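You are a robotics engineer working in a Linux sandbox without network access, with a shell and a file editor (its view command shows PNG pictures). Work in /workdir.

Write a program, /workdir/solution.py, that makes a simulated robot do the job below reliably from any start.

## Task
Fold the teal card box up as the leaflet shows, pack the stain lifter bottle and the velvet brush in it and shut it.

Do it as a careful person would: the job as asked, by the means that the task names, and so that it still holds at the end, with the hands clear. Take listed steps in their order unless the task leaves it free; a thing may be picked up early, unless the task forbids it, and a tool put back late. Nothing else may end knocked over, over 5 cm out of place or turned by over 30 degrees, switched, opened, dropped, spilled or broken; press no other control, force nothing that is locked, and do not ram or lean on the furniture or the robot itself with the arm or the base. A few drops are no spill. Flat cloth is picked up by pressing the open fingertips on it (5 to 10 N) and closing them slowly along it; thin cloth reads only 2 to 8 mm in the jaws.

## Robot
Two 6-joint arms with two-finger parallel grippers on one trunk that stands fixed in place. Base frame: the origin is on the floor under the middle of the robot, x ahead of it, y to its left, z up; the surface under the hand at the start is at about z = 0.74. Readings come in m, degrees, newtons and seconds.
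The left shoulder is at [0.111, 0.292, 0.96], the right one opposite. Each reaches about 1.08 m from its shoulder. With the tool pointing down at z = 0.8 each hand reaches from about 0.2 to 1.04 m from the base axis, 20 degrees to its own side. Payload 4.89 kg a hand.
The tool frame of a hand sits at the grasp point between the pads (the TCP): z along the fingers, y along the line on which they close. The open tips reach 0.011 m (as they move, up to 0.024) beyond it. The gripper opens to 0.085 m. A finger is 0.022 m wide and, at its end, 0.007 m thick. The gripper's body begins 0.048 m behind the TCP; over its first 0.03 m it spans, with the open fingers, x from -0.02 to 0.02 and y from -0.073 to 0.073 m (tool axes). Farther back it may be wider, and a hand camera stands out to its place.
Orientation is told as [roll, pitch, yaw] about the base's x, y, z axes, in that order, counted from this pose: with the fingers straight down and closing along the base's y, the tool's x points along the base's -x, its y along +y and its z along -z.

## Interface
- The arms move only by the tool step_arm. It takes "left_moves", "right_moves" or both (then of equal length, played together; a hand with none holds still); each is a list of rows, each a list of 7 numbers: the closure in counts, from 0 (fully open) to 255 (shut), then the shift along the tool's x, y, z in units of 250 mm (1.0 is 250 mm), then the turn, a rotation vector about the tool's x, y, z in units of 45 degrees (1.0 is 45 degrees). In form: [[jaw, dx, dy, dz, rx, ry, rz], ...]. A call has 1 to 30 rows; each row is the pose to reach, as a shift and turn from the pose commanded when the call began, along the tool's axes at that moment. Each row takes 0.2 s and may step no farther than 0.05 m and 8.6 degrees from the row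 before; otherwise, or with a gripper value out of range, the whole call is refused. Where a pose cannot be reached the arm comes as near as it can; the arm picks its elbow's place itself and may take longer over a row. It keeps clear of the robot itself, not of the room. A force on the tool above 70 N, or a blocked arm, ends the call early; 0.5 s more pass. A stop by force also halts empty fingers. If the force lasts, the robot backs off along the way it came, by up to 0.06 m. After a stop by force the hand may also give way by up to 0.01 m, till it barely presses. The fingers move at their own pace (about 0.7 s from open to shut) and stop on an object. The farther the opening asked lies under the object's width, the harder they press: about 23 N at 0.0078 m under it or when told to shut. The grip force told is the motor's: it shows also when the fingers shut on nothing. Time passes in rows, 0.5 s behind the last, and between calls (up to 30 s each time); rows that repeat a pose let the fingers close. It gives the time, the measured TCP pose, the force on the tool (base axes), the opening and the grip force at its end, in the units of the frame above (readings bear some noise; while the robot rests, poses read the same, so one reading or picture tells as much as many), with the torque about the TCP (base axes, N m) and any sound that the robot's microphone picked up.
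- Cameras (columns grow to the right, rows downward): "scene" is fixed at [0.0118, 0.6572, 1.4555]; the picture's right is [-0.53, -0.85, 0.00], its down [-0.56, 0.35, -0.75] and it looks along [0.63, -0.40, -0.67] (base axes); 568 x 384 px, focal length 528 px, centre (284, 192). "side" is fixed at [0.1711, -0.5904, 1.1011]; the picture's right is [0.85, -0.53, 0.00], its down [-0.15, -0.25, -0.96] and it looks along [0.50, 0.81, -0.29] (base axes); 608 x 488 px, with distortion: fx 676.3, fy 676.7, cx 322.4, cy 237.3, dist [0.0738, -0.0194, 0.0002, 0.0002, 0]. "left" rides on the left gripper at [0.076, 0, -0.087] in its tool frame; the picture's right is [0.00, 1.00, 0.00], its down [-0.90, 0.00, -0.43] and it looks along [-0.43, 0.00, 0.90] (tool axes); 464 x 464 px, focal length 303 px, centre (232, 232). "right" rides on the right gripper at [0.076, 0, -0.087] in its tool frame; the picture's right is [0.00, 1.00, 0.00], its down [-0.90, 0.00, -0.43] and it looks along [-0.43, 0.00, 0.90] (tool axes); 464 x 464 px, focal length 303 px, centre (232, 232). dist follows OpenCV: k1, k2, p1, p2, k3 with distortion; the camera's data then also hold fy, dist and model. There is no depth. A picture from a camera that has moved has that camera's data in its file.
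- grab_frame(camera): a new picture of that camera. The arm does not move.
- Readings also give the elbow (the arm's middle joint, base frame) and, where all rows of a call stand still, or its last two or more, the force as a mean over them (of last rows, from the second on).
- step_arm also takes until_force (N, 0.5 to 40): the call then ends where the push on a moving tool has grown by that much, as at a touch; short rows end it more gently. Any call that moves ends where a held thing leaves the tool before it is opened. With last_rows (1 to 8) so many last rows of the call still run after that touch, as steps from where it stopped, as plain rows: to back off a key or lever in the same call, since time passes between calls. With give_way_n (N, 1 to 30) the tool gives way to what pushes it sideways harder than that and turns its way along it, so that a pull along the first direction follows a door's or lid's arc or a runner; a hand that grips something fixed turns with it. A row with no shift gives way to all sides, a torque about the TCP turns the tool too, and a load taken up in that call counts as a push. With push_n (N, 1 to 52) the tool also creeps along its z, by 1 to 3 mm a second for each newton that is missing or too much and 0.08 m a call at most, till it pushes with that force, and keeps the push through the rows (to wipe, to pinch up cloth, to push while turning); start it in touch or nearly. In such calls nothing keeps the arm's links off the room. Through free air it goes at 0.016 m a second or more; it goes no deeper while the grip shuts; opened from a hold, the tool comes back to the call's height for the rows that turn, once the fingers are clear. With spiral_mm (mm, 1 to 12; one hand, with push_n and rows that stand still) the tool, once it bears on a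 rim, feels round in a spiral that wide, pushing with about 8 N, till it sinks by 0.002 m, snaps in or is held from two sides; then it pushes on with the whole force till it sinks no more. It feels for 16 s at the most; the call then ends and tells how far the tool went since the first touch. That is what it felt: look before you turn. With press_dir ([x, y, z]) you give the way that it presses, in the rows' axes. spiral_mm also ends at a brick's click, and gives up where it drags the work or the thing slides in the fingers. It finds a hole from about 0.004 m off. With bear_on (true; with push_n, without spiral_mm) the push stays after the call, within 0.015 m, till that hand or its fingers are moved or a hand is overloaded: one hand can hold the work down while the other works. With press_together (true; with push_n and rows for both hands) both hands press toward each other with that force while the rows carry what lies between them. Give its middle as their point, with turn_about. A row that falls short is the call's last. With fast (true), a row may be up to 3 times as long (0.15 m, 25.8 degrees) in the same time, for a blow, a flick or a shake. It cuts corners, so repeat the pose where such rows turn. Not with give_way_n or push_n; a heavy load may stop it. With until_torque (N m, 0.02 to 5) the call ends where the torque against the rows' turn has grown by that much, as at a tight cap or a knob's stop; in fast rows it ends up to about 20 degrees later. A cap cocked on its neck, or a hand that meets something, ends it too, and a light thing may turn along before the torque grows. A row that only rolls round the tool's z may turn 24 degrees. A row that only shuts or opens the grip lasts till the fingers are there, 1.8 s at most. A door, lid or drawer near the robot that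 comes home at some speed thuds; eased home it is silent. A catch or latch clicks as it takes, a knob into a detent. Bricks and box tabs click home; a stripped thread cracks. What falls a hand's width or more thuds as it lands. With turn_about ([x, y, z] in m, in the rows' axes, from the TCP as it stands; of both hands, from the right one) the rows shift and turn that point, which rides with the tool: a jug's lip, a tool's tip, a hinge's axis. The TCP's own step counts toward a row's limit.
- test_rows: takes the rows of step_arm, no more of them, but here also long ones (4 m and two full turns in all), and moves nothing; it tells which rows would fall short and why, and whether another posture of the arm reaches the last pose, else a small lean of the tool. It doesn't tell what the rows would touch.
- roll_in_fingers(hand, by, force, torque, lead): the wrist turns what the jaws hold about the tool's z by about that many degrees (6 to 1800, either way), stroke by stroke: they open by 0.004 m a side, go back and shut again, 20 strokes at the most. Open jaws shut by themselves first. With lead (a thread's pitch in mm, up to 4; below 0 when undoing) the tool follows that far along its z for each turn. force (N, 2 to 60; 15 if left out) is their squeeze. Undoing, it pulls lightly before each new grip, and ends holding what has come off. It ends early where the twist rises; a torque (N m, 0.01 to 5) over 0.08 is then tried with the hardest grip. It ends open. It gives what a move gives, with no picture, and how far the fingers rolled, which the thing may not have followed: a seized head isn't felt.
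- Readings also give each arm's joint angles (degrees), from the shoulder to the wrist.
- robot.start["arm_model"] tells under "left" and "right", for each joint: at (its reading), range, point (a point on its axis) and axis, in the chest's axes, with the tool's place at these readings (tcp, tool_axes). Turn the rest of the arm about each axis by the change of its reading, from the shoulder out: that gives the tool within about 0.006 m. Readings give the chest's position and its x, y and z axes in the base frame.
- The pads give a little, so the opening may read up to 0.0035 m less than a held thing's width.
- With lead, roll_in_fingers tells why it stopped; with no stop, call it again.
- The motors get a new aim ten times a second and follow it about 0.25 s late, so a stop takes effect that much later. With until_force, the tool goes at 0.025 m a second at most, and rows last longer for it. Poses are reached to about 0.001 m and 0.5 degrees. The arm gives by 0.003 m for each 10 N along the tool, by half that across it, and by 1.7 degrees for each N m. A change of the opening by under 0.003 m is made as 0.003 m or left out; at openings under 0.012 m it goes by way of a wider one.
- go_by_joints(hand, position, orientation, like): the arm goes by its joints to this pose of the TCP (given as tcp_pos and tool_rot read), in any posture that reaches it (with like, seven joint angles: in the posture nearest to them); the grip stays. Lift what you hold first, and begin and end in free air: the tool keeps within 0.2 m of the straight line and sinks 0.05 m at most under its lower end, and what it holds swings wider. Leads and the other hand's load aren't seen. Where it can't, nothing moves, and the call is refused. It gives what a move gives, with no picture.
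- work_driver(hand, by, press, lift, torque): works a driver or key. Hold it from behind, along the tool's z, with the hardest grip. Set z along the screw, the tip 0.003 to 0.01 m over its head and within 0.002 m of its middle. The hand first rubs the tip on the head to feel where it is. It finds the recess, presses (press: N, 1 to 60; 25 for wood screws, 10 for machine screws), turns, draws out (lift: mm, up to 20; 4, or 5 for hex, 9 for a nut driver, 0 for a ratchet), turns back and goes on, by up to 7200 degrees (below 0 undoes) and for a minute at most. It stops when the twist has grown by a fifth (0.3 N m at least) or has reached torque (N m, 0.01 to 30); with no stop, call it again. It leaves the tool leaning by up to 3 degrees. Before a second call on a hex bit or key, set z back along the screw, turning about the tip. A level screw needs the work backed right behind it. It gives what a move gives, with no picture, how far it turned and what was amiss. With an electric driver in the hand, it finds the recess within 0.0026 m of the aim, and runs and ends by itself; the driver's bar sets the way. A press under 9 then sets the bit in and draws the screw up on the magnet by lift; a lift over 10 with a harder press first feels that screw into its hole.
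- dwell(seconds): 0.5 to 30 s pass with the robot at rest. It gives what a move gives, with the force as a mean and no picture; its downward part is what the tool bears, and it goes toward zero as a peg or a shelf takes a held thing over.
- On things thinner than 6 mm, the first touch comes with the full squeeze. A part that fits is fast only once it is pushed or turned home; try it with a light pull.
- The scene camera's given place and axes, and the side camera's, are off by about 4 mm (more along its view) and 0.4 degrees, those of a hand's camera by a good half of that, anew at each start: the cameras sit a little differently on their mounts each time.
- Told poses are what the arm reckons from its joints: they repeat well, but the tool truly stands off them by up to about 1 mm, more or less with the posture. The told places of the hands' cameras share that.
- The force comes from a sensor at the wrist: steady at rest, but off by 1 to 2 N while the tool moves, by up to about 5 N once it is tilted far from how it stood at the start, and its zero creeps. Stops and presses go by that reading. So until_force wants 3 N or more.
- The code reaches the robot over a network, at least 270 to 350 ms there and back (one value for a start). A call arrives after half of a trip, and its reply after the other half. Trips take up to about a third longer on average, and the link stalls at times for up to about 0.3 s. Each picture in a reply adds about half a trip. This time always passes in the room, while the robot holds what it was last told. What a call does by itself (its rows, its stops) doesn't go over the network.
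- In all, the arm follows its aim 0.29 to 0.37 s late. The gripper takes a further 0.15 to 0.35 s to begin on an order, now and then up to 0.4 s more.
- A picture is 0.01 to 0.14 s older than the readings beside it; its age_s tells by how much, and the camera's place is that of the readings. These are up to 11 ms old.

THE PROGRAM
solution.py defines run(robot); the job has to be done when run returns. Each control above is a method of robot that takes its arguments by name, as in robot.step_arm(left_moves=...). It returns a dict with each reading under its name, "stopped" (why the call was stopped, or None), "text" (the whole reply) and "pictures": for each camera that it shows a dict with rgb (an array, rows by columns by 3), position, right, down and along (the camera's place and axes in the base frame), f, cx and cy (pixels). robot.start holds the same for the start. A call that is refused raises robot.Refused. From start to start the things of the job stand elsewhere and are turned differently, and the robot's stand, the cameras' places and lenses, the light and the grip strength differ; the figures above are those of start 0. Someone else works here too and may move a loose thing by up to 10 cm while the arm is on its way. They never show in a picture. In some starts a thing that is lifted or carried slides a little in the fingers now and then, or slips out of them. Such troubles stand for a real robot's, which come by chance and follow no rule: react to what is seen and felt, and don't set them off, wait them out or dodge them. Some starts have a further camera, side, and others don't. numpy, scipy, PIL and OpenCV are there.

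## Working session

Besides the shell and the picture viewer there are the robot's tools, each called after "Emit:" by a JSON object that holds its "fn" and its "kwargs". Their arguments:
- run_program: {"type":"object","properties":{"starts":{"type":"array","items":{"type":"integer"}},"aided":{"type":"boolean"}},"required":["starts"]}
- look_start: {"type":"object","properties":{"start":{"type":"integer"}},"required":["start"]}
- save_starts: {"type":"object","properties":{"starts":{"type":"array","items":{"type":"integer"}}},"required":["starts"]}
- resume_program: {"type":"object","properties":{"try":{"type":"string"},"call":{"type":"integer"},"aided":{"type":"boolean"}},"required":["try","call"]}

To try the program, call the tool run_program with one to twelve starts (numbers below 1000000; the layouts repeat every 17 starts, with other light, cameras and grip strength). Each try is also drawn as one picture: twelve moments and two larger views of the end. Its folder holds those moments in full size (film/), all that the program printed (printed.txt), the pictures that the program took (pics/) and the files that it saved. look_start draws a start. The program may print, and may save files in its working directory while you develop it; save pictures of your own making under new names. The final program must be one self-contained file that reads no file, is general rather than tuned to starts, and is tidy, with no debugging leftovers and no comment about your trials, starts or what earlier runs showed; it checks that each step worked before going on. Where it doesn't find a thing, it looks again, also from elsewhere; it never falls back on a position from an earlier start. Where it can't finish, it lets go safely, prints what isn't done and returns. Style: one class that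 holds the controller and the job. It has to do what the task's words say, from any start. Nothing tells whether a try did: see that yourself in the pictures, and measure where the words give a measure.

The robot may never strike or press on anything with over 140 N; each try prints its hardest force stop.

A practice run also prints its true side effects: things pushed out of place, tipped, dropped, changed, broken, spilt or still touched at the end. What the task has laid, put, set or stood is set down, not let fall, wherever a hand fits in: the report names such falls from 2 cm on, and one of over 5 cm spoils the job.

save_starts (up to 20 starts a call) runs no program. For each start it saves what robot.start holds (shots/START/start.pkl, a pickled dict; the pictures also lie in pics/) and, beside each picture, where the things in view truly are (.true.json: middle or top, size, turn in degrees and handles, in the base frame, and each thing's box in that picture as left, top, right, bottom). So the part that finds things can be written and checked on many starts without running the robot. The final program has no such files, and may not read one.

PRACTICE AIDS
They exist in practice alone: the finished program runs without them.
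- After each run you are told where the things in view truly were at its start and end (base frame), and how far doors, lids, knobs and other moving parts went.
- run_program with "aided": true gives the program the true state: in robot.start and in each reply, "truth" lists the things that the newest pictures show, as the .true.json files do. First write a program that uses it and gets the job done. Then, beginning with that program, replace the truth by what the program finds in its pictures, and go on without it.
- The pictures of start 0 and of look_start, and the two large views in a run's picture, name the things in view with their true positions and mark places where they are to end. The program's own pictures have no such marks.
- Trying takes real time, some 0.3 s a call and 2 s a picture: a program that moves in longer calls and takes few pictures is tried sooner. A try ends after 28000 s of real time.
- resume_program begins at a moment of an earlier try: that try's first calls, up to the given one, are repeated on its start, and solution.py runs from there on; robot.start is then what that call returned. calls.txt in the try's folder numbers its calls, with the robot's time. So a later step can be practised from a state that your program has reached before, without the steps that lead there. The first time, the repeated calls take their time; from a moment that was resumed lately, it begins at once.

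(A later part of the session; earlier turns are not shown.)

```bash
cd /workdir && cat src/6_fold.py src/9_tail.py; cat dev/b.py
```

```text
    # ------------------------------------------------------------------ folding

    def park(self, hand, y=None):
        """Take a hand high over the box's middle line, by default to where its camera is over its own end."""
        (origin, basis), placed = self.frame(), self.placed(self.state)
        ys = [(placed[name][0] @ (*corner, 0) + placed[name][1] - origin) @ basis[:, 1]
              for name, panel in PANELS.items() for corner in panel[3]]
        usual, yaw = (min(ys) + 85, 90) if hand == self.fore else (max(max(ys) - 45, min(ys) + 310), -90)
        self.hover(hand, (0, usual if y is None else y, 205), tool(yaw))

    def look(self, hand, *doubtful, y=None, **options):
        self.park(hand, y)
        return self.locate(*doubtful, hands=[hand], **options)

    def look_at(self, hand, name, y):
        """Look at a panel at y; the fore hand has to go along the box for those at the back."""
        self.look(hand, name, y=y - 70 if hand == self.fore and y > 100 else None)

    def look_with_both(self, *doubtful):
        for hand in HANDS:
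            self.withdraw(hand, 85)
        for hand in sorted(HANDS, key=lambda hand: abs(self.where(hand)[1] - 100)):
            self.park(hand)
        return self.locate(*doubtful)

    def hold(self, hand, y, press):
        """Pin the card to the table at y on its middle line; press is how far the arm is sprung."""
        axes, point = (tool(0, 35), tip(0, 7)) if hand == self.aft else (tool(0, -25), tip(0, -7))
        if np.linalg.norm(self.where(hand, point) - (0, y, 2)) < 15:
            return
        self.look_with_both()
        radius = y - 79.1
        slope = self.state["back wall"] * (1 - self.state["rocked"] if radius > 0 else 0)
        self.hover(hand, (0, 79.1 + radius * cos(slope), 14 + radius * sin(slope)), axes, point)
        self.go(hand, [(0, y, -press)], axes, point, pace=6)
        self.state["rocked"] = int(radius > 0)

    def fold(self, hand, name, hinge, length, axes, top, wait, least):
        """Fold a panel up from the table and over to top, so that it springs back to least or more.

        A flat panel is first broken out of the plane by pressing on its edge and rising.
        """
        way = PANELS[name][2]
        corner = tip(-11 * np.sign(axes[:, 0] @ way))
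        drop = 0.27 * length
        arm, radius = length - 10.5, length - drop + 2

        def at(out, up):
            return hinge + out * way + up * Z

        def arc(angle):
            if angle < 90:
                return at((length - 1) * cos(angle) + 1.5 * sin(angle), max(2, 1.5 + length * sin(angle) - drop))
            return at(radius * cos(angle) + 1.5 * sin(angle), 1.5 + radius * sin(angle) - 1.5 * cos(angle))

        for _ in range(6):
            self.look_at(hand, name, hinge[1])
            if self.state[name] > least:
                return
            self.hover(hand, at(length + 7, 8), axes, corner)
            if self.state[name] < 7:
                self.go(hand, [at(length + 7, -0.5), at(arm, -0.5)]
                        + [at(arm * cos(a), arm * sin(a) - 0.5) for a in np.linspace(0, 50, 8)[1:]], axes, corner, pace=5.5)
                self.go(hand, [at(length + 7, arm * sin(50))], axes, corner, pace=15)
                self.state[name] = 15.0
            else:
                self.go(hand, [at(length + 4, 2)] + [arc(a) for a in np.linspace(20, top, 14)], axes, corner, wait=wait)
                self.go(hand, [arc(a) for a in np.linspace(top, 50, 6)[1:]] + [at(length * cos(50) + 5, 65)], axes, corner)
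                self.state[name] = 0.6 * top - 7
                self.state.update({ear: -12.0 for ear, panel in PANELS.items() if panel[0] == name})
        raise RuntimeError(f"the {name} doesn't stay up")

    def fold_sides(self):
        self.hold(self.aft, 50, 20)
        for which, sign in SIDES.items():
            self.fold(self.fore, which + " side", vec(sign * 91.4, -10, 0), 48, tool(), 156, 3.5, 72)

    def fold_ears(self, hand, end, way):
        """Sweep both ears at one end round their creases, well past square."""
        for which, sign in SIDES.items():
            name = f"{which} {end} ear"

            def swept(angle, z=14):
                return sign * (94 - 42 * sin(angle) + 13 * cos(angle)), way * (75.7 + 42 * cos(angle) + 13 * sin(angle)), z

            for _ in range(3):
                self.look_at(hand, name, way * 150)
                if self.state[name] > 60:
                    break
                self.hover(hand, (sign * 136, way * 118, 14), tool())
                self.go(hand, [swept(angle) for angle in np.linspace(0, 157, 14)], tool(), wait=3)
                self.go(hand, [swept(angle) for angle in np.linspace(157, 60, 6)[1:]] + [swept(60, 85)], tool())
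                self.state[name] = 90.0
            else:
                raise RuntimeError(f"the {name} doesn't stay in")

    def fold_front_ears(self):
        self.hold(self.aft, 50, 20)
        self.fold_ears(self.fore, "front", -1)
        for sign in SIDES.values():
            corner = tip(sign * 11)
            self.hover(self.fore, (sign * 110, -50, 32), tool(), corner)
            self.go(self.fore, [(sign * 91, -50, 32), (sign * 110, -50, 32)], tool(), corner, pace=10)

    def raise_front_wall(self):
        """Curl the flat end off the table, then swing it up against the ears."""
        hand, axes, corner = self.fore, tool(90), tip(-11)
        self.hold(self.aft, 50, 20)

        def at(out, up):
            return 0, -79.1 - out, up

        def arc(angle):
            return at(90 * cos(angle), max(2, 90 * sin(angle) - 10.5))

        for _ in range(5):
            self.look(hand, "front wall", "inner wall")
            if self.state["front wall"] > 30:
                return
            self.hover(hand, at(108, 8), axes, corner)
            if self.state["front wall"] + self.state["wall top"] + self.state["inner wall"] < 10:
                self.go(hand, [at(108, -0.5), at(93, -0.5), at(91, 12), at(87, 24), at(81, 33), at(75, 38)],
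                        axes, corner, pace=5.5, wait=1.5)
                self.go(hand, [at(87, 28), at(108, 22)], axes, corner, pace=10)
                self.state.update({"wall top": 4.0, "inner wall": 20.0})
            else:
                self.go(hand, [at(106, 2)] + [arc(a) for a in np.linspace(8, 100, 16)], axes, corner, wait=2.5)
                self.go(hand, [arc(a) for a in np.linspace(100, 50, 5)[1:]] + [at(80, 85)], axes, corner)
                self.state["front wall"] = 45.0
        raise RuntimeError("the front wall doesn't stay up")

    @staticmethod
    def on_inner_wall(front, top, inner, along):
        """A point on the inner wall's outer face for these crease angles."""
        def way(angle):
            return vec(0, -cos(angle), sin(angle))
        slope = front + top + inner
        return vec(0, -79.1, 1.5) + 48.1 * way(front) + 6.7 * way(front + top) + along * way(slope) + 1.5 * way(slope - 90)

    def roll_inner_wall(self):
        """Crease the wall's top over the ears, roll the inner wall down and press its tabs into their slots."""
        hand, axes, lead, trail = self.fore, tool(90), tip(-11), tip(11)
        for _ in range(6):
            self.hold(self.aft, 50, 20)
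            self.look(hand, options=ROLL)
            if self.state["inner wall"] > 60 and self.heard.count("click") >= 2:
                return
            if self.state["wall top"] < 30:
                self.go(hand, [(0, -160, 130), (0, -160, 85), (0, -149, 52)], axes, lead, free=True)
                self.go(hand, [(0, -128, 52), (0, -117, 56), (0, -105, 61), (0, -89, 66), (0, -72, 66.5)], axes, lead, pace=8)
                self.go(hand, [(0, -65, 62), (0, -61, 57), (0, -60, 52), (0, -60, 34)], axes, lead, pace=2, wait=4)
                self.go(hand, [(0, -61, 54), (0, -70, 70), (0, -85, 95)], axes, lead, pace=10, free=True)
                self.state.update(ROLL[1])
                continue
            if self.state["inner wall"] < 60:
                self.go(hand, [(0, -76, 110)], axes, lead, free=True)
                self.go(hand, [(0, -76, 95)] + [self.on_inner_wall(*angles, 46) + 2 * Y for angles in (
                    (52, 52, 20), (62, 56, 24), (72, 62, 27), (80, 68, 29))], axes, lead, pace=10)
            else:
                self.hover(hand, (0, -40, 50), axes, trail)
            self.go(hand, [(0, -54, 44), (0, -54, 33), (0, -54, 12)], [axes] + [tool(90, 10)] * 2, trail, pace=3)
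            self.go(hand, [(0, -82, 11)], tool(90, 10), trail, pace=2, wait=1)
            self.go(hand, [(0, -55, 11), (0, -50, 80)], [tool(90, 10), axes], trail, pace=12)
            self.go(hand, [(0, -74, 80), (0, -74, 56)], axes, free=True)
            self.go(hand, [(0, -74, 36)], axes, pace=1.5, wait=2)
            self.go(hand, [(0, -74, 85)], axes, pace=15)
            self.state.update(ROLL[2], **{which + " side": 89.0 for which in SIDES})
        raise RuntimeError("the tabs haven't clicked home")

    def helper_and_worker(self):
        """For the ears and wings at the back: the arm that reaches their far side more easily does the folding."""
        origin, basis = self.frame()
        return sorted(HANDS, key=lambda hand: -self.stretch(hand, origin + basis @ (140, 160, 0), -Z))

    def fold_back_ears(self):
        helper, worker = self.helper_and_worker()
        self.hold(helper, 0 if helper == self.fore else 252, 14)
        self.fold_ears(worker, "back", 1)

    def raise_back_wall(self):
        """Pin the back wall and rock the tray up against it, so that no other crease can give instead."""
        hand, axes, corner = self.fore, tool(90), tip(-11)

        def arc(angles):
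            return [(0, 79.1 - (154 - a / 6) * cos(a), (154 - a / 6) * sin(a) - 0.5) for a in angles]

        for _ in range(4):
            self.hold(self.aft, 100, 20)
            self.look(hand, "back wall")
            if self.state["back wall"] > 30:
                return
            self.hover(hand, (0, -92, 8), axes, corner)
            self.go(hand, [(0, -88, -0.5)] + arc((0, 5, 10)), axes, corner, pace=4)
            self.go(hand, arc(np.linspace(15, 92, 16)), axes, corner, pace=20, wait=3.5)
            self.go(hand, arc(np.linspace(85, 35, 6)) + [(0, -80, 100), (0, -90, 160)], axes, corner, pace=20)
            self.state["back wall"] = 41.0
        raise RuntimeError("the back wall doesn't stay up")

    def fold_lid(self):
        helper, worker = self.helper_and_worker()
        self.hold(helper, 165 if helper == self.fore else 252, 14)
        for which, sign in SIDES.items():
            hinge = vec(sign * 87, 215 if helper == self.fore else 202, 0)
            self.fold(worker, which + " wing", hinge, 39, tool(), 165, 3.5, 82)
        self.hold(self.fore, 165, 14)
        self.fold(self.aft, "flap", vec(0, 275.1, 0), 38.4, tool(-90), 126, 1.5, 58)

    def set_upright(self):
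        """Take the lid by a wing and swing it up, so that the tray comes down gently on its floor."""
        hand, crease, grasp = self.aft, vec(0, 79.1, 1.5), vec(-86, 225, 16)
        for _ in range(3):
            self.look_with_both("back wall")
            if not self.state["rocked"]:
                return
            angles = np.linspace(0, self.state["back wall"], 10)
            places = [crease + turn(X, a) @ (grasp + min(a / 5, 2) * Y - crease) for a in angles]
            leans = [tool(90, 45 - a) for a in angles]
            self.hover(hand, grasp, leans[0], opening=30)
            self.grip(hand, 0)
            self.go(hand, places, leans, pace=10)
            self.grip(hand, 30)
            self.go(hand, [places[-1] + 85 * Z], leans[-1], pace=20)
            self.state["rocked"] = 0
        raise RuntimeError("the tray doesn't come down")

    @staticmethod
    def on_lid(wall, lid, along, flap=None, out=0):
        """A point on the lid's outer face or, with a flap angle, that far out on the flap's."""
        def way(angle):
            return vec(0, cos(angle), sin(angle))
        slope = wall + lid + (flap or 0)
        return vec(0, 79.1, 1.5) + 47.9 * way(wall) + along * way(wall + lid) + out * way(slope) + 1.5 * way(slope - 90)

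    # ------------------------------------------------------------------ packing and shutting

    def pack(self, name):
        """Lay an item lengthwise in its own half of the box and see that it is there."""
        for _ in range(3):
            self.look_with_both()
            target = self.footprint([(32 if name == "bottle" else -35, 2)])[0]
            if name not in self.items:
                self.look_for(name)
            middle = self.items[name][0]
            hand = self.carrier(middle, target)
            origin, basis = self.frame()
            behind = (np.linspace(middle, target, 9) - origin[:2]) @ basis[:2, 1]
            heights = np.interp(behind, (30, 160), (75, 200))
            self.carry(name, hand, target, self.state["yaw"] + 90, CARD, heights)
            return

    def shut(self):
        """Push the lid over, tuck its flap in behind the front wall with the other hand and press it home."""
        fore, aft, pusher, tucker = self.fore, self.aft, tool(90, 55), tool(90, -20)

        def push(wall, lid, along=85):
            normal = vec(0, sin(wall + lid), -cos(wall + lid))
            return self.on_lid(wall, lid, along) + normal * (11 * abs(pusher[:, 0] @ normal))

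        def tuck(lid, flap, out=26):
            return self.on_lid(90.5, lid, 148.1, flap, out)

        self.look_with_both("back wall")
        self.hover(fore, (0, -80, 60), tucker)
        self.go(fore, [(0, -80, 44)], tucker, pace=5)
        self.look(aft)
        self.go(aft, [(0, 330, 170)], pusher, free=True)
        self.go(aft, [(0, 300, 110), (0, 260, 50)], pusher, free=True)
        self.go(aft, [push(a, 0, 85 + 0.8 * max(0, 70 - a)) for a in np.linspace(33, 91, 9)]
                + [push(91, a) for a in np.linspace(0, 55, 9)[1:]], pusher)
        self.go(fore, [(0, -84, 56), (0, -125, 75)], tucker, free=True)
        self.go(aft, [push(90.5, 61), push(90.5, 67)], pusher)
        self.go(fore, [(0, -105, 95)] + [tuck(67, a) for a in (50, 65, 80, 95, 105, 114)], tucker, tip(-11))
        closing = ((71, 26), (74, 26), (76, 26), (78, 23), (79.5, 19))
        self.play({aft: self.poses(aft, [push(90.5, a) for a, _ in closing], pusher),
                   fore: self.poses(fore, [tuck(a, 112, out) for a, out in closing], tucker, tip(-11))})
        self.go(fore, [(0, -95, 70), (0, -130, 100)], tucker)
        self.go(aft, [push(90.5, a) for a in (84, 90, 97)], pusher, pace=2.5, wait=2.5)
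        self.go(aft, [push(90.5, a) for a in (88, 80, 50)], pusher, pace=8)
        self.state.update({"back wall": 88.0, "lid": 94.0, "flap": 86.0})
        self.look_with_both("lid", "flap")
        if self.state["back wall"] + self.state["lid"] < 176:
            raise RuntimeError("the lid hasn't stayed shut")


def run(robot):
    BoxPacker(robot).run()
#!/usr/bin/env python3
# b.py final | b.py [last=N] [strict=1] [from=RUN:STEP] [x=extra.py]
import sys,glob,pickle
src=lambda pat:''.join(open(f).read() for f in sorted(glob.glob('/workdir/src/'+pat)))
if sys.argv[1:]==['final']: open('/workdir/solution.py','w').write(src('[0-9]_*.py')); sys.exit()
o=dict(a.split('=') for a in sys.argv[1:]); res=None
if 'from' in o:
    r,k=o['from'].split(':'); d=glob.glob(f'/workdir/runs/{r}*')[0]; t,res=pickle.load(open(d+'/marks.pkl','rb'))[int(k)]
    print(d,t,[l.strip() for l in open(d+'/calls.txt') if abs(float(l.split()[1])-t)<0.11])
s=src('[0-8]_*.py')+open('/workdir/dev/devtail.py').read()+f"RES={res!r}\nLAST={o.get('last',99)}\nSTRICT={o.get('strict',0)}\n"
if 'x' in o: s+=open('/workdir/dev/'+o['x']).read()
compile(s,'s','exec'); open('/workdir/solution.py','w').write(s)
```

```bash
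cd /workdir && cat dev/devtail.py; cat dev/L; cat dev/lk.py; ls runs | tail -12; python3 dev/b.py strict=1
```

```text
import pickle,base64,zlib,time,traceback
np.set_printoptions(precision=1,suppress=True,linewidth=220)
_log=open('log.txt','w')
def log(*a): print(*a,file=_log); _log.flush()
TRUE={'front wall':'front wall','wall top':'wall top','inner wall':'inner wall','back wall':'back wall','lid':'lid','flap':'lid flap'}
PIV={'back wall':(0,79.1),'front wall':(0,-79.1),'left side':(-91.4,0),'right side':(91.4,0)}
def short(n): return {'lid':'ld','flap':'fl'}.get(n) or ''.join(w[0] for w in n.split()).replace('fw','fW' if 'wing' in n else 'fw')
class Dev(BoxPacker):
    def __init__(s,robot):
        super().__init__(robot); s.n=0; s.first=0; s.prev={}
        if RES:
            d=pickle.loads(zlib.decompress(base64.b64decode(RES))); s.__dict__.update(d); s.state.setdefault('rocked',0)
        s.marks={}; s.saved=[]
    def truth(s): return {t['name'].replace('teal card box ',''):t for t in s.reply.get('truth',[])}
    def true_state(s):
        T=s.truth(); out={}
        A=[(p,T[n]['pivot'][:2]) for n,p in PIV.items() if n in T]
        if 'front wall' in T and T['front wall']['pivot'][2]>.76: A=[(p,T[n]['pivot'][:2]) for n,p in (('back wall',(0,79.1)),('lid',(0,127)),('lid flap',(0,275.1))) if n in T]; out['rocked']=1
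        elif 'front wall' in T: out['rocked']=0
        if len(A)>=2:
            a=np.array([p for p,_ in A]); b=1000*np.array([q for _,q in A]); u=a-a.mean(0); v=b-b.mean(0)
            yaw=np.degrees(np.arctan2((u[:,0]*v[:,1]-u[:,1]*v[:,0]).sum(),(u*v).sum())); o=b.mean(0)-turn(Z,yaw)[:2,:2]@a.mean(0)
            out.update(x=o[0],y=o[1],yaw=yaw)
        for n in PANELS:
            t=TRUE.get(n)
            if n.split()[0] in SIDES: t=('right ' if SIDES[n.split()[0]]*s.mirror>0 else 'left ')+n.split(' ',1)[1].replace('wing','lid wing')
            if t in T: out[n]=T[t]['now']
        return out
    def offset(s,t):
        if 'x' not in t: return '-'
        return np.r_[s.frame()[1][:2,:2].T@vec(s.state['x']-t['x'],s.state['y']-t['y']),(s.state['yaw']-t['yaw']+180)%360-180]
    def play(s,tracks,*a,**k):
        try: return super().play(tracks,*a,**k)
        finally:
            t=s.true_state(); ch=' '.join(f'{short(n)}={t[n]:.0f}' for n in PANELS if n in t and abs(t[n]-s.prev.get(n,0))>1)
            s.prev.update({n:t[n] for n in PANELS if n in t and abs(t[n]-s.prev.get(n,0))>1})
            for n,q in s.truth().items():
                if n in('velvet brush','stain lifter bottle'):
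                    c=1000*np.array(q['centre'])
                    if np.linalg.norm(c-s.prev.get(n,0))>4: ch+=f' {n[-6:]}@{c} y{q["yaw"]} t{q["tilt"]}'; s.prev[n]=c
            log(f"  {s.reply['time_s']:6.1f}",*[f"{'F' if h==s.fore else 'B'} {s.where(h)} f{s.frame()[1].T@s.force(h)}"+(f' g{s.gap(h):.0f}' if s.gap(h)>1 else '') for h in tracks],ch,s.reply.get('heard') or '',(s.reply['stopped'] or '')[:70])
    def fit(s,*a,**k):
        s.q=super().fit(*a,**k); return s.q
    def photo(s,h):
        v=super().photo(h); s.n+=1; return v
    def locate(s,*d,**k):
        before=dict(s.state); t0=time.process_time(); V=[]; ph=s.photo
        s.photo=lambda h:(V.append(ph(h)),V[-1])[1]
        try: return super().locate(*d,**k)
        finally:
            del s.photo
            t=s.true_state(); s.saved.append(dict(kw=k,t=s.reply['time_s'],before=before,after=dict(s.state),true=t,doubt=d,mirror=s.mirror,views=[{**v,'rgb':v['rgb'].astype('u1'),'clear':v['clear'].astype('u1'),'teal':v['teal'].astype('f2'),'label':v['label'].astype('i1')} for v in V]))
            log(f"L{len(s.saved)-1} err",s.offset(t),s.q.tolist(),' '.join(f"{short(n)}={s.state[n]:.0f}"+(f"({t[n]:.0f})" if n in t else '') for n in PANELS if n in d or (n in t and abs(t[n]-s.state[n])>6) or (not t and abs(before[n]-s.state[n])>6)),'R'*s.state['rocked']+'r'*t.get('rocked',0),f'{time.process_time()-t0:.1f}s')
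    def spot(s,name,*a,**k):
        r=super().spot(name,*a,**k); q=[t for n,t in s.truth().items() if n.endswith(name)]
        log('spot',name,r[0],round(r[1],1),round(float(r[2]),2),*([r[0]-1000*vec(*q[0]['centre'][:2]),round((r[1]-q[0]['yaw']+90)%180-90,1)] if q else [])); return r
    def map_table(s,views):
        super().map_table(views); log('calib',s.q.tolist(),'z',round(s.state['z'],1),[s.error(h,k).round(1).tolist() for h in HANDS for k in('arm','mount')],s.offset(s.true_state()),'edge',s.edge)
        pickle.dump(([{**v,'rgb':v['rgb'].astype('u1')} for v in views],dict(s.state),s.mirror,s.truth()),open('survey.pkl','wb'))
    def plan(s):
        g=super().plan(); log('plan',vec(s.state['x'],s.state['y'],s.state['yaw']),vec(g['x'],g['y'],g['yaw'])); return g
    def steps_of_job(s):
        def wrap(i,w,f):
            def g():
                keep={k:v for k,v in s.__dict__.items() if k not in('robot','reply','marks','saved')}; keep['first']=i
                s.marks.setdefault(i,(s.reply['time_s'],base64.b64encode(zlib.compress(pickle.dumps(keep))).decode())); pickle.dump(s.marks,open('marks.pkl','wb'))
                log('==',i,w,s.reply['time_s'])
                try: f()
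                except RuntimeError as e:
                    log('!!',e)
                    if STRICT: raise SystemError(e)
                    raise
            return g
        return [(w,wrap(i,w,f)) for i,(w,f) in enumerate(super().steps_of_job()) if s.first<=i<=LAST]
def run(robot):
    d=CLASS(robot)
    try: d.run()
    except Exception as e: log("" if isinstance(e,SystemError) else traceback.format_exc()[-700:]); print('EXC',e)
    finally: pickle.dump(d.saved,open('looks.pkl','wb'))
CLASS=Dev
ls -d /workdir/runs/* | tail -1
# lk.py RUN i j k ... [true=1] : overlays of saved looks
import sys; sys.path.insert(0,'/workdir/dev')
from off import *
def load(run):
    d=sorted(glob.glob(f'/workdir/runs/{run}*'))[0]; L=pickle.load(open(d+'/looks.pkl','rb'))
    for l in L:
        for v in l['views']:
            for k in('rgb','clear','teal','label'): v[k]=v[k].astype('f4')
    return L
def overlay(c,v,band=3,sc=1.0):
    im=v['rgb'][:,:,::-1].astype('u1').copy(); im[v['clear']==0]//=2; im[v['clear']==0,2]+=60
    im=cv2.resize(im,None,fx=sc,fy=sc,interpolation=cv2.INTER_CUBIC)
    for n,(f,p) in c.faces(v,c.state).items(): cv2.polylines(im,[np.round(((p+.5)*sc-.5)*8).astype('i4')],True,(255,0,255),1,cv2.LINE_AA,3)
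    for p in c.edges(v,band)[3]: cv2.circle(im,tuple(np.round((p+.5)*sc-.5).astype(int)),1,(0,0,255),-1)
    return im
if __name__=='__main__':
    L=load(sys.argv[1]); o=dict(a.split('=') for a in sys.argv[2:] if '=' in a); ims=[]
    for i in [int(a) for a in sys.argv[2:] if '=' not in a]:
        l=L[i]; c=J(); c.mirror=l['mirror']; c.state={**l['after'],**(l['true'] if 'true' in o else {})}
        for v in l['views']:
            im=overlay(c,v,sc=float(o.get('sc',1))) if 'raw' not in o else cv2.resize(v['rgb'][:,:,::-1].astype('u1'),None,fx=float(o.get('sc',1)),fy=float(o.get('sc',1)),interpolation=cv2.INTER_CUBIC)
            cv2.putText(im,f"L{i} {v['hand']}",(5,18),0,.6,(0,0,255),2); ims.append(im)
    tile(ims,int(o.get('cols',4)))
039_start4
040_start0
040_start1
040_start11
040_start13
040_start15
040_start2
040_start5
040_start8
041_start4
042_start4
043_start4
```

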